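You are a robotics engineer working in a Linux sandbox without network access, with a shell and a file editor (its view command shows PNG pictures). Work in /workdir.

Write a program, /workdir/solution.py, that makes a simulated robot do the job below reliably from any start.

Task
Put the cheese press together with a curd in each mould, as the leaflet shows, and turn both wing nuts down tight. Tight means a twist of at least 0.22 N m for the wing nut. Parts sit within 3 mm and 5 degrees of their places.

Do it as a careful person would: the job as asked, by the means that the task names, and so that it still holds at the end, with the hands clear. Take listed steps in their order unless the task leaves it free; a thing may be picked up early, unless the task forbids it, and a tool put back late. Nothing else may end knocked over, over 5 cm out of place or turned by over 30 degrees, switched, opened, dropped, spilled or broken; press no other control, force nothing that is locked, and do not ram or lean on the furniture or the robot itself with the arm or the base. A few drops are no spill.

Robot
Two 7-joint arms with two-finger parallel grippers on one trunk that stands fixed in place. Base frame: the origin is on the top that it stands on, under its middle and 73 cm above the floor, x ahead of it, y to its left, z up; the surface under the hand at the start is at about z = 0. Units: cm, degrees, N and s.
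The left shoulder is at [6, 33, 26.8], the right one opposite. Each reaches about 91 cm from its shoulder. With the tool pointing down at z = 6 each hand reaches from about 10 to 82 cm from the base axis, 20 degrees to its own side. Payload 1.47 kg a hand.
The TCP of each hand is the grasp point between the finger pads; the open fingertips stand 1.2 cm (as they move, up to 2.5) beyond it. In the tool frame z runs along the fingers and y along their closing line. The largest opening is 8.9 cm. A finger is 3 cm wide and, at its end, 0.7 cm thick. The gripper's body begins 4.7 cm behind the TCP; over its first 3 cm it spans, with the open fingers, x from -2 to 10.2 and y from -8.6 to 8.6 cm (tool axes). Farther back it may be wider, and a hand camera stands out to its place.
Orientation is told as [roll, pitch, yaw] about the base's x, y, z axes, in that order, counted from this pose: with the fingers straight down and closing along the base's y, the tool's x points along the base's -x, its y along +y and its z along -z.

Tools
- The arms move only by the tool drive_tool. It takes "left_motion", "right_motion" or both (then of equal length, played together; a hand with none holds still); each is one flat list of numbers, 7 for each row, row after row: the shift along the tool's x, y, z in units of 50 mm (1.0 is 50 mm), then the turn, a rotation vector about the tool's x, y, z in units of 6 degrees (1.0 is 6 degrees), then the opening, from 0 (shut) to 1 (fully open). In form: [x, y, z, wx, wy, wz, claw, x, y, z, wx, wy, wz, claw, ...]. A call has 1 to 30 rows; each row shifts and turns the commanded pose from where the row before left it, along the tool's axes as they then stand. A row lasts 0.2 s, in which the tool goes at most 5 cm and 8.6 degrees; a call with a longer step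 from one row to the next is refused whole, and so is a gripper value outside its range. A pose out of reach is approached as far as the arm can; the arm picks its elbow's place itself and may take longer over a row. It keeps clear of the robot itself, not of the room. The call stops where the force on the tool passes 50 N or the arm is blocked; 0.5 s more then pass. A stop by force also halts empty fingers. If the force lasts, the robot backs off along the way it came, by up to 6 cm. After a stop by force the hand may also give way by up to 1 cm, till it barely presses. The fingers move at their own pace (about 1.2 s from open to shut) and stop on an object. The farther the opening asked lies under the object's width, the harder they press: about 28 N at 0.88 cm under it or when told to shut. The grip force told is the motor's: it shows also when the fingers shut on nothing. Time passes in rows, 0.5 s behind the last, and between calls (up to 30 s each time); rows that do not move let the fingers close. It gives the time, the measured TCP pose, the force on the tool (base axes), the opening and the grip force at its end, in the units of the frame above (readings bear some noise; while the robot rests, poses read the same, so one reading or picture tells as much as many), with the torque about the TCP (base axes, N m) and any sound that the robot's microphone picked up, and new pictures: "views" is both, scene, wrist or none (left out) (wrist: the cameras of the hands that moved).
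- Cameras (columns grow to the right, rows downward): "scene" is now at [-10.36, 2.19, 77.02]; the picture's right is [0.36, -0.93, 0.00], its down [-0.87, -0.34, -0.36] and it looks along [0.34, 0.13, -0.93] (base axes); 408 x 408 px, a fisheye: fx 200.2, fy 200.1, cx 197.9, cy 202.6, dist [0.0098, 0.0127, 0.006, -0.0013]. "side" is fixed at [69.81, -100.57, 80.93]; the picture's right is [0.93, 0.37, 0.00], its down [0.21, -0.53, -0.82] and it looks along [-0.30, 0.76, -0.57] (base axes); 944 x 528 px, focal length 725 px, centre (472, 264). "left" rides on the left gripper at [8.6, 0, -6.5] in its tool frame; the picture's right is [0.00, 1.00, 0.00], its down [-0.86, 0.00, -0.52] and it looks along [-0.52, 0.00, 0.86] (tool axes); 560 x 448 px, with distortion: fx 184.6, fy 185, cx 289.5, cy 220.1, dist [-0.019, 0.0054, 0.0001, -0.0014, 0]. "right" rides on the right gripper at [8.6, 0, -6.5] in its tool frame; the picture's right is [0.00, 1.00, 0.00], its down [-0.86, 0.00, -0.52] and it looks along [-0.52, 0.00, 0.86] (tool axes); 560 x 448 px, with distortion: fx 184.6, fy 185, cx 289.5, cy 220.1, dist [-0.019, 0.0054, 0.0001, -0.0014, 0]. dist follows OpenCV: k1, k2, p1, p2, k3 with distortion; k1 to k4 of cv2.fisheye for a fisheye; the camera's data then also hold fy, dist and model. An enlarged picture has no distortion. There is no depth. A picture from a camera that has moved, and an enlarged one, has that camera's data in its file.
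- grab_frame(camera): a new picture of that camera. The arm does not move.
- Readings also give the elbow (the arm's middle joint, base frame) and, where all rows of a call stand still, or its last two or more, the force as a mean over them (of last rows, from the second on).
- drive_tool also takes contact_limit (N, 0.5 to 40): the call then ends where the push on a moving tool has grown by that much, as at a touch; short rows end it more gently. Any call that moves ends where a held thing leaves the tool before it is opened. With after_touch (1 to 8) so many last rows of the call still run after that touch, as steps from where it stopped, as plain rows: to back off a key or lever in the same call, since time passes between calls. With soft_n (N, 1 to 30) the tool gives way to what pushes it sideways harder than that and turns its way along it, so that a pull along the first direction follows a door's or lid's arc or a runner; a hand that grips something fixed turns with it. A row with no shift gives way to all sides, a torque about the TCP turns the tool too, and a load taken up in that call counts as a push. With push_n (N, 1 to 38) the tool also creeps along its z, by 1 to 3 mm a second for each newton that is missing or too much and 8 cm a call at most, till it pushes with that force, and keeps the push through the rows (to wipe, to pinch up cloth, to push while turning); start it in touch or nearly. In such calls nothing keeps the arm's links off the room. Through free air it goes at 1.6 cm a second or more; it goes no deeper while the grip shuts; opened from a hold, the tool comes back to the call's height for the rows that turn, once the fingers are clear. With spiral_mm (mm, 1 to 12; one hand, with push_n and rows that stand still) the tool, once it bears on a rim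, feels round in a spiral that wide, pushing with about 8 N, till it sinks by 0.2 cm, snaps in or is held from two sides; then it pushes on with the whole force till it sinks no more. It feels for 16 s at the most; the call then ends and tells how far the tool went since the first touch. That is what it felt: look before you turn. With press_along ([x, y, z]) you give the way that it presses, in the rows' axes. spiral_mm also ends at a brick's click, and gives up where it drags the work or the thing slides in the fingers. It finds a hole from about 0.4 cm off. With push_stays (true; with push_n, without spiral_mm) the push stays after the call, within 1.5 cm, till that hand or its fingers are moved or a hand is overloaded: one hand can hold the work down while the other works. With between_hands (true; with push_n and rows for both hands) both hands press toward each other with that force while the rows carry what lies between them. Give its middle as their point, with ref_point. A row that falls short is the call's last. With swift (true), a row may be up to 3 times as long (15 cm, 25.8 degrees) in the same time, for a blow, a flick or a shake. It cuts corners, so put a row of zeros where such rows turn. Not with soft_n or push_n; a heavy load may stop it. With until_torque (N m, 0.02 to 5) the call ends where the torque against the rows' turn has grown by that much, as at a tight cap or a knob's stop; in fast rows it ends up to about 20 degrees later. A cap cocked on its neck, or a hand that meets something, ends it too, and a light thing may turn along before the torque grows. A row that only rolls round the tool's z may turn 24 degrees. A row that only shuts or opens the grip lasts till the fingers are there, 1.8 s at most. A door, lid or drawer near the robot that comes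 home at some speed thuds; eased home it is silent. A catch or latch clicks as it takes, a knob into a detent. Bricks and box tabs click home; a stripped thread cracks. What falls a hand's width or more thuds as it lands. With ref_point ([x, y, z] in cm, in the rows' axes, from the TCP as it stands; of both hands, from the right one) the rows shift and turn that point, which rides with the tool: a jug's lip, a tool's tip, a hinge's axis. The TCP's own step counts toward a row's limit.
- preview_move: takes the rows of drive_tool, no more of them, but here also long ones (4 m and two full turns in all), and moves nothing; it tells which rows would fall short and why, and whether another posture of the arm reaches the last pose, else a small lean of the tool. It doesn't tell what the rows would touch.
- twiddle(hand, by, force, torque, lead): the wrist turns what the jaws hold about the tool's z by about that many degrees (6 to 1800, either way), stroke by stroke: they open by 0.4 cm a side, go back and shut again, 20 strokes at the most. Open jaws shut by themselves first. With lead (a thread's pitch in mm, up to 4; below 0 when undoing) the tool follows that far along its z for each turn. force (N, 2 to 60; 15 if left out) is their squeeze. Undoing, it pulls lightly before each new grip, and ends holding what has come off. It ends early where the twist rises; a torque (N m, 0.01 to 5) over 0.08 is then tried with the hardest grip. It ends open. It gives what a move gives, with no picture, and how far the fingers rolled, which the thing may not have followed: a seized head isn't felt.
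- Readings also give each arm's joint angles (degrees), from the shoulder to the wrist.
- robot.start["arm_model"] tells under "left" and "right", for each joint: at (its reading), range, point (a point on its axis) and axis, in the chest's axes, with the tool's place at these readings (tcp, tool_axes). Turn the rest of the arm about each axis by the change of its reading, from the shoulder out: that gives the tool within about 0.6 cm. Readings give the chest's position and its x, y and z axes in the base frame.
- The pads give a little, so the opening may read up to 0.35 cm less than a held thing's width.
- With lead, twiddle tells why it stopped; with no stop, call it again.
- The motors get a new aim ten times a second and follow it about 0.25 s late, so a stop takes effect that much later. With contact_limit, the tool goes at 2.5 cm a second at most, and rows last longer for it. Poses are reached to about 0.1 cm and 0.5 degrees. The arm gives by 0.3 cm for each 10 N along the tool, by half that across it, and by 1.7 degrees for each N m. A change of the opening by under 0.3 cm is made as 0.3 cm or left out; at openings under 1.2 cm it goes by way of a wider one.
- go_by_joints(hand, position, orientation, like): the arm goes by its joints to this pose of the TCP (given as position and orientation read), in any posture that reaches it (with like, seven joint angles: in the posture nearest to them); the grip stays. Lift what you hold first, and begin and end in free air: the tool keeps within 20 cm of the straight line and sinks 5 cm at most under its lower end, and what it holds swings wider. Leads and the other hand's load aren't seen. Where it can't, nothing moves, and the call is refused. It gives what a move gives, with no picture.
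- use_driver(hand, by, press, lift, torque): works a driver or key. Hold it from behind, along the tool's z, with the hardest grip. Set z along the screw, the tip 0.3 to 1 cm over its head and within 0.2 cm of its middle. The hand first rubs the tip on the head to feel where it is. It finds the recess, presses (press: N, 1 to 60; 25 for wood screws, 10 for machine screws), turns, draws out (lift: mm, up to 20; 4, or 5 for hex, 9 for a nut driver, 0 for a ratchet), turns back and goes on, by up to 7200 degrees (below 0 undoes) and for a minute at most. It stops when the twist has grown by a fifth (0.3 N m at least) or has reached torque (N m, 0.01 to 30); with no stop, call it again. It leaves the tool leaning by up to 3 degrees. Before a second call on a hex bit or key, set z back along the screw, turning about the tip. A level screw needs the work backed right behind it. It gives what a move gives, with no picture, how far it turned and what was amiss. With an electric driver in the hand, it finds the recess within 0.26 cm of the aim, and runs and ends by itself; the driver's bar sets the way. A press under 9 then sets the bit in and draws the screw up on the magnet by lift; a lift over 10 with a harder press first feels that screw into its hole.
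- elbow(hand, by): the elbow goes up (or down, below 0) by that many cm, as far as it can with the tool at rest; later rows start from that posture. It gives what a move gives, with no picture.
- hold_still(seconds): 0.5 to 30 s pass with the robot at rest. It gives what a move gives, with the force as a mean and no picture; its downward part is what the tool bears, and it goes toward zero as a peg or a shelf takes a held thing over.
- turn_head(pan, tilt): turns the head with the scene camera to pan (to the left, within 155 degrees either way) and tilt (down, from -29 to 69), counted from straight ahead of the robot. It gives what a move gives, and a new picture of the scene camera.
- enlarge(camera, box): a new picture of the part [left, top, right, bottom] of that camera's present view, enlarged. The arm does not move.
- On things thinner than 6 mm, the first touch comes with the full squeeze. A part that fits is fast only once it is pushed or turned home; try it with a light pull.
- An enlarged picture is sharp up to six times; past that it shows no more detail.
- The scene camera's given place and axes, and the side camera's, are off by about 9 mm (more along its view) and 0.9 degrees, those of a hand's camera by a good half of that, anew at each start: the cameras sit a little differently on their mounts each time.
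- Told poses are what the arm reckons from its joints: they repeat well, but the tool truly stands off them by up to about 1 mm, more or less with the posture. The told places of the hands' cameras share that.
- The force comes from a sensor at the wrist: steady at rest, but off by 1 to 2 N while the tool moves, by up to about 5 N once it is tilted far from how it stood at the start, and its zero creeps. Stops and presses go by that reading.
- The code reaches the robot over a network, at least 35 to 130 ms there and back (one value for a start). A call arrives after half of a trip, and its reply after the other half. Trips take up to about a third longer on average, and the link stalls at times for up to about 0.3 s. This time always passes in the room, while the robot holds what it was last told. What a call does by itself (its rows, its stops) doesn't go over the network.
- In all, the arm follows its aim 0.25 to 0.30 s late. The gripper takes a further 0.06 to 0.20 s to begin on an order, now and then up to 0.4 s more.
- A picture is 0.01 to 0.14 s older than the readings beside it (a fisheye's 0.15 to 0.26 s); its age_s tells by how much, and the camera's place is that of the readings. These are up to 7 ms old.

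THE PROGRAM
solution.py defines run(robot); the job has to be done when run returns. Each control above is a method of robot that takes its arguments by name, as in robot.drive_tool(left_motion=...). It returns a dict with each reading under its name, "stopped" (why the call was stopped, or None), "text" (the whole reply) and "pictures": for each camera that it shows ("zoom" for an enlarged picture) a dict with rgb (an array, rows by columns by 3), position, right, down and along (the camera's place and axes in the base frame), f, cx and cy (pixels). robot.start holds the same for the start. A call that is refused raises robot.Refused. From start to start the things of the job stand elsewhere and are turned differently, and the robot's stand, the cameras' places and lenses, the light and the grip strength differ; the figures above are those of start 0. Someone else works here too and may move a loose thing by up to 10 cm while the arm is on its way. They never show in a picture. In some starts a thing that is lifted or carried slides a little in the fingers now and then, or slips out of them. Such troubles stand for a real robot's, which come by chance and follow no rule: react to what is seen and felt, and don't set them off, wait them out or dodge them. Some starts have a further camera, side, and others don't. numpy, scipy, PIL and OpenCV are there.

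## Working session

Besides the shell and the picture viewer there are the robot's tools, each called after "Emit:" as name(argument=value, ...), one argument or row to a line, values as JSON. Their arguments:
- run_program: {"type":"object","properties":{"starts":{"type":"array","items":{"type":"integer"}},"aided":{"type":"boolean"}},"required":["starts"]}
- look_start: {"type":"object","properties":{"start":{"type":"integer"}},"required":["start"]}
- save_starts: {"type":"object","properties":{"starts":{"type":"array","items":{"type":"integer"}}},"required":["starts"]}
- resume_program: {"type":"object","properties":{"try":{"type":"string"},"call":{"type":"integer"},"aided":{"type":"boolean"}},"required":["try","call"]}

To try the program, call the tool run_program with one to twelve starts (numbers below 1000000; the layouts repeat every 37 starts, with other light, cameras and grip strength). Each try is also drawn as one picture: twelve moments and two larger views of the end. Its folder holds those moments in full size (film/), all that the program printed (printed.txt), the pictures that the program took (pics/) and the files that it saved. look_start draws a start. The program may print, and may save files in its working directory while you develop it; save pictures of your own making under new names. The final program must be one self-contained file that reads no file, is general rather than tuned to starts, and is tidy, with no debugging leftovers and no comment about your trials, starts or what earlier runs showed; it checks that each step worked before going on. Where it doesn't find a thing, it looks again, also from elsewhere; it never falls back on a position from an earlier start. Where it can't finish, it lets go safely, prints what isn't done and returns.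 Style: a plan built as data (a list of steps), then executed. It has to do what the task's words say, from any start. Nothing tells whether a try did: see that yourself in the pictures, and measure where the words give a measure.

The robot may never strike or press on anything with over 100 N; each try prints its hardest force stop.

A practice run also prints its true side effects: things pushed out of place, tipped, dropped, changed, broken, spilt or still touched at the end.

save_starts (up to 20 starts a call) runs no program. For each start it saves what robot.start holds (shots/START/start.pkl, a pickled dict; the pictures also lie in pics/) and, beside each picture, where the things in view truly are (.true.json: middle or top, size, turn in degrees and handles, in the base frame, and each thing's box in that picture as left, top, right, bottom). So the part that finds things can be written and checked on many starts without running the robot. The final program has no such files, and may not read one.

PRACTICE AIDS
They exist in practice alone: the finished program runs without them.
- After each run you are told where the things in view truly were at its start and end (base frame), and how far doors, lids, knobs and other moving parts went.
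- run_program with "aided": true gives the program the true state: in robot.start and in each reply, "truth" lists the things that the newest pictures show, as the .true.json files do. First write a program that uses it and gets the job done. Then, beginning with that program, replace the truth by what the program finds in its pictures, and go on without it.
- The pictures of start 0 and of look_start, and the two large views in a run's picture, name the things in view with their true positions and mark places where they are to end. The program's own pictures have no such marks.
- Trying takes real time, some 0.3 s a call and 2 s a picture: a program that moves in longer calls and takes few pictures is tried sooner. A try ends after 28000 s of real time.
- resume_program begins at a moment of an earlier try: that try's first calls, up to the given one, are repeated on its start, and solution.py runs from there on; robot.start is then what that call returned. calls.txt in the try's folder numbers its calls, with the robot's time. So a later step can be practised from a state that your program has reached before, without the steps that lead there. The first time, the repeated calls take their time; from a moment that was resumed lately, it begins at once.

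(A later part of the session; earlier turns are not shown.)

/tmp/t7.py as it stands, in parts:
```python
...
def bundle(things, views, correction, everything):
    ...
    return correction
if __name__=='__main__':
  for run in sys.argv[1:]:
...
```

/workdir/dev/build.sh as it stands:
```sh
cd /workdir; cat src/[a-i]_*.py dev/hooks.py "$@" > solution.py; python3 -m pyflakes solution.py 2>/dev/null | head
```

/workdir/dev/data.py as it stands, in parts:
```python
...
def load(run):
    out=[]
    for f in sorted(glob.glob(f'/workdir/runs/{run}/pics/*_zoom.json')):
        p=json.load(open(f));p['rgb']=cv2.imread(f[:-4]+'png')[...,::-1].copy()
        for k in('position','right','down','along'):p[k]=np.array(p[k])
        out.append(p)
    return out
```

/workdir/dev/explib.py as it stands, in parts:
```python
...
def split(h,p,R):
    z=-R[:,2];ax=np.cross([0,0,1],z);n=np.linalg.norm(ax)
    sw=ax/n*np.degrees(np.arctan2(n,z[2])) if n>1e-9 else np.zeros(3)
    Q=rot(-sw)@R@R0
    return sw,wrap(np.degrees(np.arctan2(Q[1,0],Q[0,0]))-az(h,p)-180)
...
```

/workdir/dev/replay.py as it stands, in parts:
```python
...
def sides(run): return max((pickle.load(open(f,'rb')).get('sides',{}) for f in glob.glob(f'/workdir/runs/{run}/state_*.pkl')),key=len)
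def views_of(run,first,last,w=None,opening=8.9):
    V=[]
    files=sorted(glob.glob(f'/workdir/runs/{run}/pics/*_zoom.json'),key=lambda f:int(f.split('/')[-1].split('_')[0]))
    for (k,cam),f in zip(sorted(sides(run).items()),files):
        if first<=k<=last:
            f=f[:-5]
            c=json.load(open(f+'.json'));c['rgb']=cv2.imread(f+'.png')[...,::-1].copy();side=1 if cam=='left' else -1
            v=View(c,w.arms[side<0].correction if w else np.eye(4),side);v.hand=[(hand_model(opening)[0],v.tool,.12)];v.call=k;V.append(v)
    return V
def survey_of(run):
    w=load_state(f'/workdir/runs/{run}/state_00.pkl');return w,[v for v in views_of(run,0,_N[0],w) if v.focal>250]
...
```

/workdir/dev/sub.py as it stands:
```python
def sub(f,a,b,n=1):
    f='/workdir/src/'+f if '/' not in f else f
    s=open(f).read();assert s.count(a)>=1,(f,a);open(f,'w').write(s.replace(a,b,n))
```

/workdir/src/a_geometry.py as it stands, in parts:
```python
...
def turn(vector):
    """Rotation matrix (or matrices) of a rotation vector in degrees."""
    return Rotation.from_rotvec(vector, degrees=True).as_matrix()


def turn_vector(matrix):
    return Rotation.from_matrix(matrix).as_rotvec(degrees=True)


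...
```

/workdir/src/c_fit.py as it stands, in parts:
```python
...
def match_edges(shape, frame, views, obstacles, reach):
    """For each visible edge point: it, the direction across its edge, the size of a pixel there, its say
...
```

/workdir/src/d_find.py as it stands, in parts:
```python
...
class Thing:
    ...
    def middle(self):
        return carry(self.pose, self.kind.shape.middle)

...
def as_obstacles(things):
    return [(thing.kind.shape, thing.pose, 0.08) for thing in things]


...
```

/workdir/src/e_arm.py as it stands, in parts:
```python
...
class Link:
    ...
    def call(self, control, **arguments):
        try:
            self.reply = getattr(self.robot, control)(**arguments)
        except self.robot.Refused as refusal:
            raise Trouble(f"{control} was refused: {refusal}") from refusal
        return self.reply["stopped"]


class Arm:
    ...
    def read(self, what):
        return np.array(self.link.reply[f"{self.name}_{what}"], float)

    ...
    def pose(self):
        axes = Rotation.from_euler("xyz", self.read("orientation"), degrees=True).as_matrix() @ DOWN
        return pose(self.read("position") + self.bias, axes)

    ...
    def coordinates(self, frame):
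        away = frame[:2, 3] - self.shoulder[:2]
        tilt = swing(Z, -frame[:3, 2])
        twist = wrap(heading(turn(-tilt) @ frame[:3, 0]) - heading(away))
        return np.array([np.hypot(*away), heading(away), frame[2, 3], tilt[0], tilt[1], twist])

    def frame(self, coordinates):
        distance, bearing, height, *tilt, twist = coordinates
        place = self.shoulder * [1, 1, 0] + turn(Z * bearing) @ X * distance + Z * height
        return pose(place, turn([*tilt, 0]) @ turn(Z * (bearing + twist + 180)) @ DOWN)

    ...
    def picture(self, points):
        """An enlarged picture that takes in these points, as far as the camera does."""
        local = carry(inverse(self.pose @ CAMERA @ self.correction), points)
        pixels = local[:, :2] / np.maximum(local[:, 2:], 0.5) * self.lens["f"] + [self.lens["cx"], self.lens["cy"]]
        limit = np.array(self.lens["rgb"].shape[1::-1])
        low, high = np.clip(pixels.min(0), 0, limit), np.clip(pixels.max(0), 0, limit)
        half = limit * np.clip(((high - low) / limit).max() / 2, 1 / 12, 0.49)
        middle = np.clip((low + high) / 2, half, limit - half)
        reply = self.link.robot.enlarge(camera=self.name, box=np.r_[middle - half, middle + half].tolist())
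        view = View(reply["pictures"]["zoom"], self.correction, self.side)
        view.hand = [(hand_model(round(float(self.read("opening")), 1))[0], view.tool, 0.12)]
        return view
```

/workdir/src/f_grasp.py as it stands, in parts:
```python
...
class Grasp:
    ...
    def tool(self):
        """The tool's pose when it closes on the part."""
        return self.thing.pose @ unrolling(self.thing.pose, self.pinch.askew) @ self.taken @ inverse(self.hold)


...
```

```bash
cd /workdir; cat > /tmp/t9.py <<'EOF'
src=open('/tmp/t7.py').read().replace("if __name__=='__main__':","if 0:");exec(src)
for run,side in (('034_start6',-1),('034_start17',1),('034_start12',-1)):
    w,V=survey_of(run);b=w.bench;a=w.arms[side<0];own=[v for v in V if v.side==side]
    th=[Thing(x.kind,x.pose.copy()) for x in b.things];near=[x for x in th if (x.middle[1]-b.mat.pose[1,3])*a.side>-10];c=a.correction
    for k in range(3): c=bundle(near,own,c,th)
    print(run,c[:3,3],turn_vector(c[:3,:3]))
    files=sorted(glob.glob(f'/workdir/runs/{run}/pics/*_zoom.json'),key=lambda f:int(f.split('/')[-1].split('_')[0]));ages={k:json.load(open(f)).get('age_s') for k,f in zip(sorted(sides(run)),files)}
    for view in own:
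        tot=np.zeros(3)
        for width in (0.4,0.3,0.2,0.12):
            rows=[]
            for thing in near:
                m=match_edges(thing.kind.shape,thing.pose,[view],as_obstacles([o for o in th if o is not thing]),width)
                if not m: continue
                points,across,size,say,offsets,strengths=m
                trust=strengths**2/(strengths**2+.35**2)
                ww=trust*np.sqrt(strengths)*np.exp(-.5*(offsets/np.hypot(.5*width,.5*size)[:,None])**2)
                ww=ww*(say/(ww.sum(1)+.3)/(0.06**2+(1.5*size)**2))[:,None]
                rows.append(np.c_[-np.cross(points-view.eye,across),ww.sum(1),(ww*offsets).sum(1)])
            rows=np.vstack(rows);J=rows[:,:3];s=np.degrees(np.linalg.solve(J.T*rows[:,3]@J,J.T@rows[:,4]));tot+=s
            view.frame=pose(view.eye,turn(s)@view.frame[:3,:3])
        co=a.coordinates(view.tool);print('  ',view.call,ages[view.call],co.round(0),'radial',(turn(-Z*co[1])@tot).round(2),'tool',(view.tool[:3,:3].T@tot).round(2))
EOF
python3 /tmp/t9.py
```

```text
034_start6 [ 0.29 -0.35  0.2 ] [-0.49  0.19  0.07]
   40 0.075 [ 20.  45.  32.  -9. -19. 110.] radial [-0.01 -0.06 -0.02] tool [-0.04 -0.03  0.04]
   43 0.098 [31. 22. 36. -2.  0. 63.] radial [ 0.05  0.02 -0.07] tool [0.04 0.03 0.07]
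   46 0.077 [45. 15. 32. -5. 21. -0.] radial [-0.02  0.   -0.03] tool [-0.01 -0.    0.04]
   49 0.08 [ 31.   7.  36.   2.   1. -62.] radial [0.04 0.03 0.02] tool [-0.01 -0.05 -0.01]
   52 0.08 [  20.  -14.   32.   18.  -12. -111.] radial [-0.13 -0.22  0.11] tool [ 0.2   0.04 -0.19]
   55 0.093 [  36.   36.   32.   22.    1. -124.] radial [0.04 0.46 0.01] tool [-0.38  0.23  0.14]
   58 0.072 [ 49.  48.  36.  -0.   2. -46.] radial [-0.   -0.03 -0.02] tool [0.02 0.02 0.02]
   61 0.085 [ 53.  60.  35. -12.  -3.  42.] radial [0.02 0.01 0.  ] tool [ 0.02  0.   -0.01]
   64 0.078 [ 43.  56.  36.   0.  -2. 137.] radial [-0.03 -0.04 -0.02] tool [-0.01 -0.05  0.02]
034_start17 [0.33 0.36 0.06] [-0.14  0.16 -0.31]
   10 0.047 [  19.  -31.   32.   14.  -17. -109.] radial [-0.09  0.02  0.01] tool [ 0.    0.09 -0.01]
   13 0.037 [ 30.  -7.  36.   2.   1. -63.] radial [-0.   -0.03  0.02] tool [ 0.03  0.02 -0.02]
   16 0.017 [44.  1. 32. -0. 22. -0.] radial [ 0.02 -0.01 -0.04] tool [0.03 0.01 0.03]
   19 0.041 [30.  8. 36. -2.  1. 62.] radial [-0.03  0.05 -0.05] tool [ 0.04 -0.05  0.05]
   22 0.022 [ 19.  32.  32. -14. -17. 109.] radial [-0.01 -0.14 -0.04] tool [-0.11 -0.05  0.09]
   25 0.035 [ 30. -26.  32. -22.  -2. 121.] radial [ 0.06 -0.04  0.01] tool [-0.06  0.03  0.01]
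   28 0.035 [ 43. -41.  36.   0.   2.  45.] radial [0.03 0.06 0.01] tool [ 0.07 -0.02 -0.02]
   31 0.015 [ 52. -59.  32.  22.  -2. -37.] radial [-0.02  0.02 -0.  ] tool [-0.02 -0.    0.01]
   34 0.021 [  37.  -50.   36.   -0.   -2. -136.] radial [-0.06 -0.05 -0.02] tool [0.08 0.   0.02]
034_start12 [ 0.25 -0.89  1.23] [-0.11  0.59 -0.09]
   40 0.053 [ 20.  44.  32. -10. -20. 110.] radial [-0.02  0.01  0.04] tool [ 0.   -0.02 -0.04]
   43 0.033 [31. 22. 36. -2.  0. 63.] radial [ 0.01 -0.    0.01] tool [ 0.    0.01 -0.01]
   46 0.04 [45. 15. 32. -6. 21. -0.] radial [ 0.01 -0.02  0.01] tool [ 0.01  0.02 -0.01]
   49 0.024 [ 31.   7.  36.   2.   1. -63.] radial [-0.01  0.01  0.03] tool [-0.02  0.   -0.03]
   52 0.038 [  20.  -15.   32.   18.  -13. -110.] radial [ 0.    0.02 -0.01] tool [-0.01  0.    0.01]
   55 0.021 [  36.   36.   32.   22.    1. -124.] radial [-0.03  0.02 -0.05] tool [0.02 0.04 0.05]
   58 0.027 [ 49.  48.  36.  -0.   2. -46.] radial [ 0.04  0.   -0.01] tool [ 0.03 -0.03  0.01]
   61 0.03 [ 53.  60.  35. -12.  -2.  42.] radial [-0.01 -0.01  0.01] tool [-0.01  0.   -0.  ]
   64 0.023 [ 43.  55.  36.   1.  -2. 137.] radial [ 0.01 -0.01  0.  ] tool [-0.01 -0.   -0.  ]
```

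```bash
cd /workdir; sed -n 50,60p runs/034_start6/calls.txt | cut -c1-420; cat runs/034_start6/pics/$(ls runs/034_start6/pics | grep json | sed -n 20p)
```

```text
50 65.3 s preview_move
51 67.9 s drive_tool
52 68.0 s enlarge
53 68.0 s preview_move
54 70.2 s drive_tool
55 70.2 s enlarge
56 70.3 s preview_move
57 73.3 s drive_tool
58 73.3 s enlarge
59 73.4 s preview_move
60 76.6 s drive_tool
{"position": [35.41, -22.25, 35.06], "right": [-0.9993, -0.0364, 0.0024], "down": [-0.0201, 0.6048, 0.7961], "along": [-0.0304, 0.7955, -0.6051], "f": 332.7, "cx": 307.2, "cy": 377.8, "age_s": 0.093}
```

```bash
cd /workdir; python3 - <<'EOF'
exec(open('dev/sub.py').read())
sub('e_arm.py','''        """An enlarged picture that takes in these points, as far as the camera does."""
''','''        """An enlarged picture that takes in these points, as far as the camera does, once the arm has come to rest."""
        self.link.call("hold_still", seconds=0.5)
''')
EOF
cat dev/r11.py; bash dev/build.sh dev/r11.py; python3 -c "import ast;ast.parse(open('/workdir/solution.py').read())"
```

```text
def run(robot):
    global Worker
    w=begin(robot);Worker=lambda *a:w
    _run(robot);note('RESULT',[s.name for s in w.undone()][:1],'real',time.time()-_T0)
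```

Emit:
run_program(
  starts=[6,29,17,13,18,19,21,22,23,24,25,26],
  aided=true,
)

```text
start 6: the program ran to its end; ended at 1176 s after 824 calls; force stops 0; side effects: none; picture: runs/038_start6/film.png
truly, at the start (base frame, cm): blue whey pan middle [26.0, 34.5, 2.0], turned -90.0 degrees; mould holder middle [38.8, 34.5, 2.7], turned -90.0 degrees; cheese mould middle [15.7, -19.3, 3.3], turned 53.0 degrees; curd round middle [33.2, -18.0, 3.1], turned -90.0 degrees; wooden plunger middle [41.5, -18.0, 4.6], turned -90.0 degrees; cheese mould middle [26.1, -23.5, 4.3], turned 97.0 degrees; curd round middle [33.2, -26.5, 3.1], turned -90.0 degrees; wooden plunger middle [41.5, -26.5, 4.6], turned -90.0 degrees; cheese mould middle [22.1, -35.1, 4.3], turned 103.0 degrees; curd round middle [31.7, -33.2, 3.1], turned 80.0 degrees; wooden plunger middle [39.9, -33.2, 4.6], turned -1.0 degrees; pale guide bar middle [19.5, 2.8, 1.5], turned -90.0 degrees; dark press bar middle [47.4, 6.7, 1.9], turned -88.0 degrees; red spacer middle [50.4, 30.2, 5.0], turned 139.0 degrees; thick washer middle [48.0, 43.0, 2.1], turned -90.0 degrees; red spacer middle [48.0, 25.5, 5.0], turned -90.0 degrees
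truly, at the end (base frame, cm): blue whey pan middle [35.6, 4.0, 4.1], turned -90.0 degrees; mould holder middle [35.5, 4.1, 5.2], turned -91.0 degrees; cheese mould middle [35.8, 10.7, 6.8], turned -46.0 degrees; curd round middle [35.2, -2.4, 6.0], turned -86.0 degrees; wooden plunger middle [35.5, 4.2, 11.7], turned -91.0 degrees; cheese mould middle [35.6, 4.2, 6.7], turned 104.0 degrees; curd round middle [35.4, 4.3, 6.0], turned -91.0 degrees; wooden plunger middle [35.7, 10.8, 11.7], turned -95.0 degrees; cheese mould middle [35.3, -2.5, 6.7], turned -171.0 degrees; curd round middle [35.9, 10.5, 6.0], turned 76.0 degrees; wooden plunger middle [35.4, -2.6, 11.7], turned -4.0 degrees; pale guide bar middle [17.9, 8.7, 0.7], turned -90.0 degrees; dark press bar middle [47.4, 6.7, 1.9], turned -88.0 degrees; red spacer middle [35.6, -10.2, 7.6], turned 147.0 degrees; thick washer middle [48.0, 43.0, 2.1], turned -90.0 degrees; red spacer middle [35.5, 18.1, 7.6], turned -100.0 degrees
At the guide bar: no hand can take the guide bar
At the guide bar: no hand can take the guide bar
At the guide bar: no hand can take the guide bar
At the guide bar: no hand can take the guide bar
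At the guide bar: no hand can take the guide bar
At the guide bar: no hand can take the guide bar
At the guide bar: no hand can take the guide bar
At the guide bar: no hand can take the guide bar
At the guide bar: no hand can take the guide bar
At the guide bar: no hand can take the guide bar
At the guide bar: no hand can take the guide bar
At the guide bar: no hand can take the guide bar
At the guide bar: no hand can take the guide bar
At the guide bar: no hand can take the guide bar
At the guide bar: no hand can take the guide bar
At the guide bar: no hand can take the guide bar
At the guide bar: no hand can take the guide bar
At the guide bar: no hand can take the guide bar
At the guide bar: no hand can take the guide bar
Not done: the guide bar, the press bar, washer 1, washer 2, wing nut 1, wing nut 2, running down wing nut 2, running down wing nut 1, tightening the wing nuts.

start 29: the program ran to its end; ended at 1245 s after 826 calls; force stops 0; side effects: none; picture: runs/038_start29/film.png
truly, at the start (base frame, cm): blue whey pan middle [26.0, 34.5, 2.0], turned -90.0 degrees; mould holder middle [38.8, 34.5, 2.7], turned -90.0 degrees; cheese mould middle [24.5, -18.0, 4.3], turned -90.0 degrees; curd round middle [25.6, -29.6, 3.1], turned 20.0 degrees; wooden plunger middle [41.5, -18.0, 4.6], turned -90.0 degrees; cheese mould middle [16.5, -23.5, 3.3], turned -173.0 degrees; curd round middle [34.0, -26.0, 3.1], turned 120.0 degrees; wooden plunger middle [41.5, -26.5, 4.6], turned -90.0 degrees; cheese mould middle [31.1, -38.5, 4.3], turned 81.0 degrees; curd round middle [53.3, -37.5, 2.7], turned 3.0 degrees; wooden plunger middle [41.3, -38.5, 4.6], turned -153.0 degrees; pale guide bar middle [14.2, 5.6, 1.3], turned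 -69.0 degrees; dark press bar middle [47.5, 4.0, 1.9], turned -90.0 degrees; red spacer middle [50.0, 30.5, 5.0], turned 122.0 degrees; thick washer middle [48.0, 43.0, 2.1], turned -90.0 degrees; red spacer middle [45.6, 22.7, 5.0], turned -178.0 degrees
truly, at the end (base frame, cm): blue whey pan middle [35.6, 3.9, 4.1], turned -90.0 degrees; mould holder middle [35.8, 4.0, 5.2], turned -90.0 degrees; cheese mould middle [36.0, -2.7, 6.7], turned -101.0 degrees; curd round middle [36.1, -2.6, 6.0], turned 20.0 degrees; wooden plunger middle [36.1, -2.6, 11.7], turned -101.0 degrees; cheese mould middle [35.9, 10.7, 6.8], turned 87.0 degrees; curd round middle [36.1, 3.8, 6.0], turned 111.0 degrees; wooden plunger middle [35.8, 3.9, 11.7], turned -86.0 degrees; cheese mould middle [35.9, 4.0, 6.7], turned 78.0 degrees; curd round middle [35.9, 10.7, 6.0], turned 58.0 degrees; wooden plunger middle [36.0, 10.7, 11.7], turned -148.0 degrees; pale guide bar middle [14.0, 5.5, 1.3], turned -69.0 degrees; dark press bar middle [47.5, 4.0, 1.9], turned -90.0 degrees; red spacer middle [35.5, -10.2, 7.6], turned 132.0 degrees; thick washer middle [48.0, 43.0, 2.1], turned -90.0 degrees; red spacer middle [35.5, 18.3, 7.6], turned -172.0 degrees
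At the mould holder: the mould holder is no longer where it was
At the guide bar: no hand can take the guide bar
At the guide bar: no hand can take the guide bar
At the guide bar: no hand can take the guide bar
At the guide bar: no hand can take the guide bar
At the guide bar: no hand can take the guide bar
At the guide bar: no hand can take the guide bar
At the guide bar: no hand can take the guide bar
At the guide bar: no hand can take the guide bar
At the guide bar: no hand can take the guide bar
At the guide bar: no hand can take the guide bar
At the guide bar: no hand can take the guide bar
At the guide bar: no hand can take the guide bar
At the guide bar: no hand can take the guide bar
At the guide bar: no hand can take the guide bar
At the guide bar: no hand can take the guide bar
At the guide bar: no hand can take the guide bar
At the guide bar: no hand can take the guide bar
At the guide bar: no hand can take the guide bar
At the guide bar: no hand can take the guide bar
At the guide bar: no hand can take the guide bar
Not done: the guide bar, the press bar, washer 1, washer 2, wing nut 1, wing nut 2, running down wing nut 2, running down wing nut 1, tightening the wing nuts.

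start 17: the program ran to its end; ended at 1650 s after 1235 calls; force stops 0; side effects: none; picture: runs/038_start17/film.png
truly, at the start (base frame, cm): blue whey pan middle [26.0, 34.5, 2.0], turned -90.0 degrees; mould holder middle [38.8, 34.5, 2.7], turned -90.0 degrees; cheese mould middle [13.7, -15.1, 3.3], turned 155.0 degrees; curd round middle [33.2, -19.1, 3.1], turned 82.0 degrees; wooden plunger middle [43.6, -18.2, 4.6], turned 85.0 degrees; cheese mould middle [17.8, -26.0, 3.8], turned -163.0 degrees; curd round middle [34.5, -27.8, 3.1], turned -90.0 degrees; wooden plunger middle [41.5, -26.5, 4.6], turned -90.0 degrees; cheese mould middle [24.5, -35.0, 4.3], turned -90.0 degrees; curd round middle [34.0, -37.2, 3.1], turned -146.0 degrees; wooden plunger middle [41.5, -35.0, 4.6], turned -90.0 degrees; pale guide bar middle [16.2, 7.6, 0.7], turned 90.0 degrees; dark press bar middle [47.5, 4.0, 1.9], turned -90.0 degrees; red spacer middle [46.3, 29.6, 5.0], turned -5.0 degrees; thick washer middle [48.0, 43.0, 2.1], turned -90.0 degrees; red spacer middle [50.7, 25.7, 5.0], turned 25.0 degrees
truly, at the end (base frame, cm): blue whey pan middle [35.6, 4.0, 4.1], turned -90.0 degrees; mould holder middle [35.8, 4.1, 5.2], turned -91.0 degrees; cheese mould middle [35.8, -2.4, 6.7], turned 154.0 degrees; curd round middle [35.8, -2.4, 5.9], turned 79.0 degrees; wooden plunger middle [35.7, -2.5, 11.6], turned 82.0 degrees; cheese mould middle [35.9, 10.9, 6.7], turned 120.0 degrees; curd round middle [36.0, 4.3, 5.9], turned -90.0 degrees; wooden plunger middle [35.8, 10.9, 11.6], turned -97.0 degrees; cheese mould middle [35.8, 4.2, 6.7], turned -89.0 degrees; curd round middle [35.9, 11.1, 5.9], turned -142.0 degrees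; wooden plunger middle [35.8, 4.2, 11.6], turned -89.0 degrees; pale guide bar middle [35.6, 4.2, 12.3], turned 90.0 degrees; dark press bar middle [35.6, 4.0, 16.1], turned -91.0 degrees; red spacer middle [35.6, 18.2, 7.6], turned -8.0 degrees; thick washer middle [35.4, -10.2, 17.2], turned -98.0 degrees; red spacer middle [35.4, -10.1, 7.6], turned 27.0 degrees
At mould 2: the left hand has no free way
At curd 2: the fingers missed the curd
At wing nut 1: the right hand did not get there: stopped in row 12 (right hand): the held thing left the tool; the commanded pose is now the measured one
The wing nuts took 1.23 and 1.33 N m.
The press is put together and both wing nuts are tight.

start 13: the program ran to its end; ended at 1781 s after 1292 calls; force stops 0; side effects: none; picture: runs/038_start13/film.png
truly, at the start (base frame, cm): blue whey pan middle [21.0, 29.5, 2.0], turned -90.0 degrees; mould holder middle [33.8, 29.5, 2.7], turned -90.0 degrees; cheese mould middle [15.8, -22.3, 4.3], turned 178.0 degrees; curd round middle [28.2, -23.0, 3.1], turned -90.0 degrees; wooden plunger middle [36.5, -23.0, 4.6], turned -90.0 degrees; cheese mould middle [19.5, -31.5, 4.3], turned -90.0 degrees; curd round middle [28.2, -31.5, 3.1], turned -90.0 degrees; wooden plunger middle [38.3, -33.7, 4.6], turned -104.0 degrees; cheese mould middle [21.1, -40.5, 4.3], turned 178.0 degrees; curd round middle [28.6, -38.5, 3.1], turned -102.0 degrees; wooden plunger middle [39.4, -43.3, 4.6], turned -35.0 degrees; pale guide bar middle [16.0, -1.3, 1.7], turned 82.0 degrees; dark press bar middle [42.5, -1.0, 1.9], turned -90.0 degrees; red spacer middle [41.1, 25.0, 5.0], turned 164.0 degrees; thick washer middle [43.0, 38.0, 2.1], turned -90.0 degrees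; red spacer middle [43.0, 20.5, 5.0], turned -90.0 degrees
truly, at the end (base frame, cm): blue whey pan middle [30.6, -0.9, 4.1], turned 90.0 degrees; mould holder middle [30.7, -0.9, 5.2], turned -90.0 degrees; cheese mould middle [30.9, -7.6, 6.7], turned -167.0 degrees; curd round middle [31.0, -0.8, 5.9], turned -93.0 degrees; wooden plunger middle [30.8, -7.6, 11.6], turned -87.0 degrees; cheese mould middle [30.9, 5.9, 6.7], turned -164.0 degrees; curd round middle [30.9, 6.0, 6.0], turned -89.0 degrees; wooden plunger middle [30.8, -0.9, 11.6], turned -101.0 degrees; cheese mould middle [30.8, -0.8, 6.7], turned -177.0 degrees; curd round middle [31.1, -7.6, 5.9], turned -97.0 degrees; wooden plunger middle [30.8, 5.8, 11.6], turned -28.0 degrees; pale guide bar middle [30.7, -1.0, 12.3], turned 90.0 degrees; dark press bar middle [30.7, -1.0, 16.1], turned -90.0 degrees; red spacer middle [30.5, -15.2, 7.6], turned -173.0 degrees; thick washer middle [30.6, 13.1, 17.3], turned -82.0 degrees; red spacer middle [30.6, 13.3, 7.6], turned -103.0 degrees
At plunger 2: the fingers missed the plunger
At wing nut 1: the right hand did not get there: stopped in row 11 (right hand): the held thing left the tool; the commanded pose is now the measured one
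At wing nut 2: the right hand did not get there: stopped in row 11 (right hand): the held thing left the tool; the commanded pose is now the measured one
The wing nuts took 1.23 and 1.30 N m.
The press is put together and both wing nuts are tight.

start 18: the program ran to its end; ended at 1738 s after 1225 calls; force stops 0; side effects: none; picture: runs/038_start18/film.png
truly, at the start (base frame, cm): blue whey pan middle [21.0, 29.5, 2.0], turned -90.0 degrees; mould holder middle [33.8, 29.5, 2.7], turned -90.0 degrees; cheese mould middle [15.9, -22.0, 4.3], turned -22.0 degrees; curd round middle [28.2, -23.0, 3.1], turned -90.0 degrees; wooden plunger middle [39.0, -24.3, 4.6], turned -31.0 degrees; cheese mould middle [19.5, -31.5, 4.3], turned -90.0 degrees; curd round middle [28.2, -31.5, 3.1], turned -90.0 degrees; wooden plunger middle [36.5, -31.5, 4.6], turned -90.0 degrees; cheese mould middle [16.6, -43.9, 4.3], turned 154.0 degrees; curd round middle [25.3, -43.9, 3.1], turned -25.0 degrees; wooden plunger middle [38.1, -46.0, 4.1], turned 159.0 degrees; pale guide bar middle [18.5, -1.0, 1.7], turned -90.0 degrees; dark press bar middle [42.5, -1.0, 1.9], turned -90.0 degrees; red spacer middle [41.0, 27.7, 5.0], turned 164.0 degrees; thick washer middle [43.0, 38.0, 2.1], turned -90.0 degrees; red spacer middle [43.9, 18.7, 5.0], turned 76.0 degrees
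truly, at the end (base frame, cm): blue whey pan middle [30.6, -0.9, 4.1], turned 90.0 degrees; mould holder middle [30.7, -0.8, 5.2], turned -90.0 degrees; cheese mould middle [30.8, 5.8, 6.7], turned -149.0 degrees; curd round middle [30.9, -1.2, 5.9], turned -87.0 degrees; wooden plunger middle [30.8, -0.9, 11.6], turned -36.0 degrees; cheese mould middle [30.7, -7.4, 6.7], turned -26.0 degrees; curd round middle [30.6, -7.2, 5.9], turned -86.0 degrees; wooden plunger middle [30.7, -7.5, 11.6], turned -85.0 degrees; cheese mould middle [30.8, -1.0, 6.7], turned 110.0 degrees; curd round middle [31.0, 5.6, 5.9], turned -32.0 degrees; wooden plunger middle [30.8, 5.8, 11.6], turned 158.0 degrees; pale guide bar middle [30.6, -0.9, 12.3], turned -90.0 degrees; dark press bar middle [30.6, -1.0, 16.1], turned -90.0 degrees; red spacer middle [30.5, -15.2, 7.6], turned 179.0 degrees; thick washer middle [30.5, -15.2, 17.2], turned -99.0 degrees; red spacer middle [30.6, 13.2, 7.6], turned 90.0 degrees
At curd 2: the fingers missed the curd
At wing nut 1: the right hand did not get there: stopped in row 11 (right hand): the held thing left the tool; the commanded pose is now the measured one
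At wing nut 2: the right hand did not get there: stopped in row 12 (right hand): the held thing left the tool; the commanded pose is now the measured one
The wing nuts took 1.24 and 1.21 N m.
The press is put together and both wing nuts are tight.

start 19: the program ran to its end; ended at 2047 s after 1355 calls; force stops 0; side effects: none; picture: runs/038_start19/film.png
truly, at the start (base frame, cm): blue whey pan middle [26.0, 34.5, 2.0], turned -90.0 degrees; mould holder middle [38.8, 34.5, 2.7], turned -90.0 degrees; cheese mould middle [24.5, -18.0, 4.3], turned -90.0 degrees; curd round middle [34.5, -20.2, 3.1], turned -171.0 degrees; wooden plunger middle [41.5, -18.0, 4.6], turned -90.0 degrees; cheese mould middle [24.5, -26.5, 4.3], turned -90.0 degrees; curd round middle [34.6, -28.3, 3.1], turned 14.0 degrees; wooden plunger middle [41.3, -28.9, 4.6], turned -179.0 degrees; cheese mould middle [25.4, -38.2, 4.3], turned -84.0 degrees; curd round middle [33.2, -35.0, 3.1], turned -90.0 degrees; wooden plunger middle [44.9, -37.7, 4.6], turned 109.0 degrees; pale guide bar middle [16.5, -0.7, 0.7], turned -91.0 degrees; dark press bar middle [48.3, 2.0, 1.9], turned -99.0 degrees; red spacer middle [48.0, 31.0, 5.0], turned -90.0 degrees; thick washer middle [48.0, 43.0, 2.1], turned -90.0 degrees; red spacer middle [50.0, 23.8, 5.0], turned 107.0 degrees
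truly, at the end (base frame, cm): blue whey pan middle [35.5, 3.6, 4.1], turned -91.0 degrees; mould holder middle [35.5, 3.7, 5.2], turned -91.0 degrees; cheese mould middle [35.3, -3.0, 6.7], turned -85.0 degrees; curd round middle [35.8, 3.6, 5.9], turned -173.0 degrees; wooden plunger middle [35.6, 3.7, 11.6], turned -92.0 degrees; cheese mould middle [35.8, 10.4, 6.7], turned -87.0 degrees; curd round middle [35.2, -3.1, 6.0], turned 14.0 degrees; wooden plunger middle [35.7, 10.3, 11.6], turned 178.0 degrees; cheese mould middle [35.7, 3.7, 6.7], turned -80.0 degrees; curd round middle [35.9, 10.4, 5.9], turned -83.0 degrees; wooden plunger middle [25.0, -3.2, 2.7], turned 94.0 degrees; pale guide bar middle [35.4, 3.6, 12.3], turned -91.0 degrees; dark press bar middle [35.4, 3.5, 16.1], turned -91.0 degrees; red spacer middle [35.7, 17.7, 7.6], turned -68.0 degrees; thick washer middle [35.2, -10.7, 17.2], turned -98.0 degrees; red spacer middle [35.1, -10.7, 7.6], turned 118.0 degrees
At the mould holder: the mould holder is not as it should be between the fingers
At the guide bar: the fingers met something beside the guide bar
At the guide bar: the guide bar has shifted
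At wing nut 1: the right hand did not get there: stopped in row 11 (right hand): the held thing left the tool; the commanded pose is now the measured one
At wing nut 2: the right hand did not get there: stopped in row 12 (right hand): the held thing left the tool; the commanded pose is now the measured one
At running down wing nut 1: a wing nut is not to be seen on its rod
The wing nuts took 0.78 and 1.33 N m.
The press is put together and both wing nuts are tight.

start 21: the program ran to its end; ended at 14818 s after 8497 calls; force stops 0; side effects: none; picture: runs/038_start21/film.png
truly, at the start (base frame, cm): blue whey pan middle [24.7, 42.5, 2.0], turned -100.0 degrees; mould holder middle [38.8, 39.5, 2.7], turned -90.0 degrees; cheese mould middle [23.6, -5.5, 4.3], turned -13.0 degrees; curd round middle [33.2, -13.0, 3.1], turned -90.0 degrees; wooden plunger middle [42.3, -14.2, 4.6], turned -51.0 degrees; cheese mould middle [21.2, -21.9, 4.3], turned -12.0 degrees; curd round middle [30.7, -22.8, 3.1], turned 68.0 degrees; wooden plunger middle [43.1, -24.5, 4.6], turned -135.0 degrees; cheese mould middle [20.9, -35.9, 3.9], turned -72.0 degrees; curd round middle [51.5, -33.6, 3.1], turned -32.0 degrees; wooden plunger middle [42.7, -33.3, 4.6], turned -34.0 degrees; pale guide bar middle [14.2, 6.2, 0.7], turned 99.0 degrees; dark press bar middle [47.5, 9.0, 1.9], turned -90.0 degrees; red spacer middle [50.5, 34.9, 5.0], turned -156.0 degrees; thick washer middle [48.0, 48.0, 2.1], turned -90.0 degrees; red spacer middle [48.9, 29.3, 5.0], turned 28.0 degrees
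truly, at the end (base frame, cm): blue whey pan middle [35.6, 9.1, 4.1], turned -90.0 degrees; mould holder middle [35.8, 9.2, 5.2], turned -90.0 degrees; cheese mould middle [35.8, 9.2, 6.7], turned -9.0 degrees; curd round middle [36.0, 2.3, 6.0], turned -83.0 degrees; wooden plunger middle [35.8, 9.1, 11.7], turned -55.0 degrees; cheese mould middle [35.9, 2.4, 6.7], turned -16.0 degrees; curd round middle [35.9, 9.2, 6.0], turned 69.0 degrees; wooden plunger middle [35.8, 2.4, 11.7], turned -130.0 degrees; cheese mould middle [35.7, 15.9, 6.7], turned -59.0 degrees; curd round middle [35.7, 15.9, 6.0], turned -29.0 degrees; wooden plunger middle [35.7, 15.8, 11.7], turned -27.0 degrees; pale guide bar middle [35.6, 9.0, 12.3], turned 90.0 degrees; dark press bar middle [35.6, 9.1, 16.2], turned -90.0 degrees; red spacer middle [35.6, -5.2, 7.6], turned -157.0 degrees; thick washer middle [35.5, -5.1, 17.3], turned -82.0 degrees; red spacer middle [35.5, 23.2, 7.6], turned 35.0 degrees
At wing nut 2: the fingers missed the wing nut
At wing nut 2: the fingers missed the wing nut
At plunger 2: no plunger is to be seen
At plunger 1: no plunger is to be seen
At plunger 1: no plunger is to be seen
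At plunger 1: no plunger is to be seen
At curd 2: no curd is to be seen
At curd 2: no curd is to be seen
At curd 2: no curd is to be seen
At curd 2: no curd is to be seen
At curd 2: no curd is to be seen
At curd 2: no curd is to be seen
At curd 2: no curd is to be seen
At curd 2: no curd is to be seen
At curd 2: no curd is to be seen
At curd 2: no curd is to be seen
At curd 2: no curd is to be seen
At curd 2: no curd is to be seen
At curd 2: no curd is to be seen
At curd 2: no curd is to be seen
At mould 1: the mould is no longer where it was
At mould 1: the mould is no longer where it was
At the mould holder: no mould holder is to be seen
At the pan: no pan is to be seen
At the pan: no pan is to be seen
At the pan: no pan is to be seen
At the pan: no pan is to be seen
At the pan: no pan is to be seen
At the pan: no pan is to be seen
At the pan: no pan is to be seen
At the pan: no pan is to be seen
At the pan: no pan is to be seen
At the pan: no pan is to be seen
At the pan: no pan is to be seen
At the pan: no pan is to be seen
At the pan: no pan is to be seen
At the pan: no pan is to be seen
At the pan: no pan is to be seen
At the pan: no pan is to be seen
At the pan: no pan is to be seen
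Not done: the pan, the mould holder, mould 1, mould 2, mould 3, curd 1, curd 2, curd 3, plunger 1, plunger 2, plunger 3, spacer 1, spacer 2, the guide bar, the press bar, washer 1, washer 2, wing nut 1, wing nut 2, running down wing nut 2, running down wing nut 1, tightening the wing nuts.

start 22: the program ran to its end; ended at 1561 s after 1161 calls; force stops 0; side effects: none; picture: runs/038_start22/film.png
truly, at the start (base frame, cm): blue whey pan middle [26.0, 29.5, 2.0], turned -90.0 degrees; mould holder middle [38.8, 29.5, 2.7], turned -90.0 degrees; cheese mould middle [14.2, -12.5, 3.3], turned 63.0 degrees; curd round middle [33.2, -23.0, 3.1], turned -90.0 degrees; wooden plunger middle [41.5, -23.0, 4.6], turned -90.0 degrees; cheese mould middle [22.7, -27.7, 4.3], turned 155.0 degrees; curd round middle [32.0, -32.8, 3.1], turned -157.0 degrees; wooden plunger middle [41.5, -31.5, 4.6], turned -90.0 degrees; cheese mould middle [26.3, -42.8, 4.3], turned -102.0 degrees; curd round middle [40.4, -40.5, 3.1], turned -35.0 degrees; wooden plunger middle [47.8, -43.0, 4.6], turned -99.0 degrees; pale guide bar middle [23.5, -1.0, 1.7], turned -90.0 degrees; dark press bar middle [47.5, -1.0, 1.9], turned -90.0 degrees; red spacer middle [48.0, 26.0, 5.0], turned -90.0 degrees; thick washer middle [48.0, 38.0, 2.1], turned -90.0 degrees; red spacer middle [48.1, 22.0, 5.0], turned 176.0 degrees
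truly, at the end (base frame, cm): blue whey pan middle [35.4, -1.0, 4.1], turned 89.0 degrees; mould holder middle [35.6, -0.9, 5.2], turned -91.0 degrees; cheese mould middle [35.8, 5.7, 6.7], turned 57.0 degrees; curd round middle [35.6, -7.6, 5.7], turned -93.0 degrees; wooden plunger middle [35.6, -0.9, 11.6], turned -86.0 degrees; cheese mould middle [35.5, -7.6, 6.7], turned 158.0 degrees; curd round middle [35.8, 5.7, 5.9], turned -149.0 degrees; wooden plunger middle [35.5, -7.6, 11.3], turned -94.0 degrees; cheese mould middle [35.6, -0.8, 6.7], turned -99.0 degrees; curd round middle [35.6, -0.6, 5.9], turned -29.0 degrees; wooden plunger middle [35.7, 5.7, 11.6], turned -94.0 degrees; pale guide bar middle [35.5, -1.0, 12.3], turned -90.0 degrees; dark press bar middle [35.6, -1.0, 16.1], turned -90.0 degrees; red spacer middle [35.6, 13.2, 7.6], turned -106.0 degrees; thick washer middle [35.4, -15.2, 17.2], turned -98.0 degrees; red spacer middle [35.3, -15.2, 7.6], turned 167.0 degrees
At wing nut 2: the wing nut has shifted
The wing nuts took 0.78 and 1.33 N m.
The press is put together and both wing nuts are tight.

start 23: the program ran to its end; ended at 1688 s after 1234 calls; force stops 0; side effects: none; picture: runs/038_start23/film.png
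truly, at the start (base frame, cm): blue whey pan middle [26.0, 34.5, 2.0], turned -90.0 degrees; mould holder middle [38.8, 34.5, 2.7], turned -90.0 degrees; cheese mould middle [15.7, -14.5, 3.3], turned 43.0 degrees; curd round middle [41.0, -29.9, 3.1], turned -6.0 degrees; wooden plunger middle [41.5, -18.0, 4.6], turned -90.0 degrees; cheese mould middle [24.5, -26.5, 4.3], turned -90.0 degrees; curd round middle [33.2, -26.5, 3.1], turned -90.0 degrees; wooden plunger middle [49.9, -24.7, 4.6], turned 116.0 degrees; cheese mould middle [28.5, -36.5, 4.3], turned 161.0 degrees; curd round middle [38.4, -36.5, 3.1], turned -93.0 degrees; wooden plunger middle [46.3, -36.7, 4.6], turned -170.0 degrees; pale guide bar middle [23.5, 4.0, 1.7], turned -90.0 degrees; dark press bar middle [47.5, 4.0, 1.9], turned -90.0 degrees; red spacer middle [50.5, 29.2, 5.0], turned -62.0 degrees; thick washer middle [48.0, 43.0, 2.1], turned -90.0 degrees; red spacer middle [49.2, 23.4, 5.0], turned -127.0 degrees
truly, at the end (base frame, cm): blue whey pan middle [35.5, 3.9, 4.1], turned -90.0 degrees; mould holder middle [35.7, 3.9, 5.2], turned -90.0 degrees; cheese mould middle [35.5, 10.6, 6.7], turned 43.0 degrees; curd round middle [35.8, -2.9, 5.9], turned -8.0 degrees; wooden plunger middle [35.7, 4.0, 11.6], turned -88.0 degrees; cheese mould middle [35.7, -2.8, 6.7], turned -56.0 degrees; curd round middle [35.9, 3.8, 5.9], turned -92.0 degrees; wooden plunger middle [35.6, 10.7, 11.6], turned 108.0 degrees; cheese mould middle [35.7, 3.9, 6.7], turned 159.0 degrees; curd round middle [35.4, 10.8, 6.0], turned -87.0 degrees; wooden plunger middle [35.6, -2.7, 11.6], turned -170.0 degrees; pale guide bar middle [35.5, 4.1, 12.3], turned -90.0 degrees; dark press bar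 middle [35.6, 4.1, 16.1], turned -90.0 degrees; red spacer middle [35.6, 18.2, 7.6], turned -81.0 degrees; thick washer middle [35.5, 18.2, 17.3], turned -93.0 degrees; red spacer middle [35.5, -10.2, 7.6], turned -144.0 degrees
At mould 2: the fingers missed the mould
At wing nut 2: the right hand did not get there: stopped in row 11 (right hand): the held thing left the tool; the commanded pose is now the measured one
The wing nuts took 0.78 and 1.32 N m.
The press is put together and both wing nuts are tight.

start 24: the program ran to its end; ended at 1201 s after 887 calls; force stops 0; side effects: none; picture: runs/038_start24/film.png
truly, at the start (base frame, cm): blue whey pan middle [26.0, 39.5, 2.0], turned -90.0 degrees; mould holder middle [38.8, 39.5, 2.7], turned -90.0 degrees; cheese mould middle [23.5, -9.8, 4.3], turned -14.0 degrees; curd round middle [33.2, -13.0, 3.1], turned -90.0 degrees; wooden plunger middle [41.5, -13.0, 4.6], turned -90.0 degrees; cheese mould middle [18.7, -23.7, 4.0], turned 74.0 degrees; curd round middle [33.2, -21.5, 3.1], turned -90.0 degrees; wooden plunger middle [41.1, -19.7, 4.6], turned -91.0 degrees; cheese mould middle [20.8, -32.8, 4.3], turned 137.0 degrees; curd round middle [33.6, -28.7, 3.1], turned -93.0 degrees; wooden plunger middle [42.2, -32.0, 4.6], turned -139.0 degrees; pale guide bar middle [15.0, 10.6, 0.7], turned -96.0 degrees; dark press bar middle [48.6, 4.6, 1.9], turned -88.0 degrees; red spacer middle [45.8, 37.6, 5.0], turned -8.0 degrees; thick washer middle [48.0, 48.0, 2.1], turned -90.0 degrees; red spacer middle [44.9, 24.1, 5.0], turned -31.0 degrees
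truly, at the end (base frame, cm): blue whey pan middle [35.6, 9.0, 4.1], turned -90.0 degrees; mould holder middle [35.6, 9.2, 5.2], turned -90.0 degrees; cheese mould middle [35.7, 9.3, 6.7], turned -13.0 degrees; curd round middle [35.5, 9.4, 6.0], turned -92.0 degrees; wooden plunger middle [35.6, 2.7, 11.7], turned -86.0 degrees; cheese mould middle [35.6, 16.0, 6.8], turned -1.0 degrees; curd round middle [35.2, 2.8, 6.0], turned -92.0 degrees; wooden plunger middle [35.7, 9.4, 11.7], turned -95.0 degrees; cheese mould middle [35.4, 2.6, 6.7], turned -147.0 degrees; curd round middle [35.5, 16.2, 6.0], turned -88.0 degrees; wooden plunger middle [35.6, 16.1, 11.7], turned -131.0 degrees; pale guide bar middle [9.6, 6.1, 0.7], turned -98.0 degrees; dark press bar middle [48.6, 4.6, 1.9], turned -88.0 degrees; red spacer middle [35.5, 23.1, 7.6], turned -7.0 degrees; thick washer middle [48.0, 48.0, 2.1], turned -90.0 degrees; red spacer middle [35.5, -5.1, 7.6], turned -40.0 degrees
At mould 3: the right hand has no free way
At the guide bar: the fingers met something beside the guide bar
At the guide bar: no hand can take the guide bar
At the guide bar: no hand can take the guide bar
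At the guide bar: no hand can take the guide bar
At the guide bar: no hand can take the guide bar
At the guide bar: no hand can take the guide bar
At the guide bar: no hand can take the guide bar
At the guide bar: no hand can take the guide bar
At the guide bar: no hand can take the guide bar
At the guide bar: no hand can take the guide bar
At the guide bar: no hand can take the guide bar
At the guide bar: no hand can take the guide bar
At the guide bar: no hand can take the guide bar
At the guide bar: no hand can take the guide bar
At the guide bar: no hand can take the guide bar
At the guide bar: no hand can take the guide bar
At the guide bar: no hand can take the guide bar
At the guide bar: no hand can take the guide bar
At the guide bar: no hand can take the guide bar
At the guide bar: no hand can take the guide bar
Not done: the guide bar, the press bar, washer 1, washer 2, wing nut 1, wing nut 2, running down wing nut 2, running down wing nut 1, tightening the wing nuts.

start 25: the program ran to its end; ended at 1523 s after 1134 calls; force stops 0; side effects: none; picture: runs/038_start25/film.png
truly, at the start (base frame, cm): blue whey pan middle [26.0, 39.5, 2.0], turned -90.0 degrees; mould holder middle [38.8, 39.5, 2.7], turned -90.0 degrees; cheese mould middle [24.5, -13.0, 4.3], turned -90.0 degrees; curd round middle [33.2, -13.0, 3.1], turned -90.0 degrees; wooden plunger middle [41.5, -13.0, 4.6], turned -90.0 degrees; cheese mould middle [21.0, -22.2, 4.3], turned 151.0 degrees; curd round middle [33.2, -21.5, 3.1], turned -90.0 degrees; wooden plunger middle [41.5, -21.5, 4.6], turned -90.0 degrees; cheese mould middle [20.6, -31.4, 4.3], turned -32.0 degrees; curd round middle [51.4, -35.4, 2.7], turned -117.0 degrees; wooden plunger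 middle [39.5, -32.9, 4.6], turned 40.0 degrees; pale guide bar middle [23.5, 9.0, 1.7], turned -90.0 degrees; dark press bar middle [47.5, 9.0, 1.9], turned -90.0 degrees; red spacer middle [48.0, 36.0, 5.0], turned -90.0 degrees; thick washer middle [48.0, 48.0, 2.1], turned -90.0 degrees; red spacer middle [46.0, 30.3, 5.0], turned -40.0 degrees
truly, at the end (base frame, cm): blue whey pan middle [35.5, 9.1, 4.1], turned -90.0 degrees; mould holder middle [35.7, 9.1, 5.2], turned -90.0 degrees; cheese mould middle [35.8, 9.1, 6.7], turned -99.0 degrees; curd round middle [36.0, 2.2, 5.9], turned -85.0 degrees; wooden plunger middle [35.6, 15.8, 11.6], turned -90.0 degrees; cheese mould middle [35.8, 2.4, 6.7], turned 156.0 degrees; curd round middle [35.9, 9.2, 5.9], turned -93.0 degrees; wooden plunger middle [35.7, 2.3, 11.6], turned -90.0 degrees; cheese mould middle [35.6, 15.9, 6.7], turned -86.0 degrees; curd round middle [35.5, 16.1, 5.9], turned 176.0 degrees; wooden plunger middle [35.7, 9.0, 11.6], turned 40.0 degrees; pale guide bar middle [35.6, 8.9, 12.3], turned -90.0 degrees; dark press bar middle [35.6, 9.0, 16.1], turned -90.0 degrees; red spacer middle [35.5, -5.2, 7.6], turned -102.0 degrees; thick washer middle [35.5, -5.2, 17.2], turned -82.0 degrees; red spacer middle [35.5, 23.3, 7.6], turned -46.0 degrees
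At curd 3: the right hand did not get there: stopped in row 1 (right hand): the held thing left the tool; the commanded pose is now the measured one
At plunger 1: the fingers missed the plunger
The wing nuts took 0.75 and 1.11 N m.
The press is put together and both wing nuts are tight.

start 26: the program ran to its end; ended at 1593 s after 1139 calls; force stops 0; side effects: none; picture: runs/038_start26/film.png
truly, at the start (base frame, cm): blue whey pan middle [26.0, 34.5, 2.0], turned -90.0 degrees; mould holder middle [38.8, 34.5, 2.7], turned -90.0 degrees; cheese mould middle [15.2, -5.4, 3.3], turned -55.0 degrees; curd round middle [33.2, -18.0, 3.1], turned -90.0 degrees; wooden plunger middle [41.5, -18.0, 4.6], turned -90.0 degrees; cheese mould middle [18.1, -24.7, 3.9], turned 70.0 degrees; curd round middle [33.2, -26.5, 3.1], turned -90.0 degrees; wooden plunger middle [41.1, -28.7, 4.6], turned 90.0 degrees; cheese mould middle [22.5, -36.2, 4.3], turned 89.0 degrees; curd round middle [33.2, -35.0, 3.1], turned -90.0 degrees; wooden plunger middle [41.7, -37.8, 4.6], turned -163.0 degrees; pale guide bar middle [23.5, 4.0, 1.7], turned -90.0 degrees; dark press bar middle [47.5, 4.0, 1.9], turned -90.0 degrees; red spacer middle [46.4, 31.0, 5.0], turned -36.0 degrees; thick washer middle [48.0, 43.0, 2.1], turned -90.0 degrees; red spacer middle [51.4, 26.3, 5.0], turned 90.0 degrees
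truly, at the end (base frame, cm): blue whey pan middle [35.6, 3.9, 4.1], turned -90.0 degrees; mould holder middle [35.7, 4.0, 5.2], turned -90.0 degrees; cheese mould middle [35.8, 3.9, 6.7], turned -50.0 degrees; curd round middle [35.8, 4.0, 5.9], turned -90.0 degrees; wooden plunger middle [35.8, -2.6, 11.6], turned -86.0 degrees; cheese mould middle [35.8, 10.6, 6.7], turned -6.0 degrees; curd round middle [35.6, -2.4, 5.9], turned -104.0 degrees; wooden plunger middle [35.8, 3.9, 11.6], turned 88.0 degrees; cheese mould middle [35.7, -2.6, 6.7], turned 151.0 degrees; curd round middle [36.0, 10.4, 5.9], turned -89.0 degrees; wooden plunger middle [35.8, 10.6, 11.6], turned -158.0 degrees; pale guide bar middle [35.6, 4.0, 12.3], turned -90.0 degrees; dark press bar middle [35.6, 4.0, 16.1], turned -90.0 degrees; red spacer middle [35.6, 18.2, 7.6], turned -41.0 degrees; thick washer middle [35.6, -10.2, 17.2], turned -81.0 degrees; red spacer middle [35.5, -10.2, 7.6], turned 97.0 degrees
At wing nut 2: the right hand did not get there: stopped in row 12 (right hand): the held thing left the tool; the commanded pose is now the measured one
The wing nuts took 1.00 and 1.26 N m.
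The press is put together and both wing nuts are tight.
```

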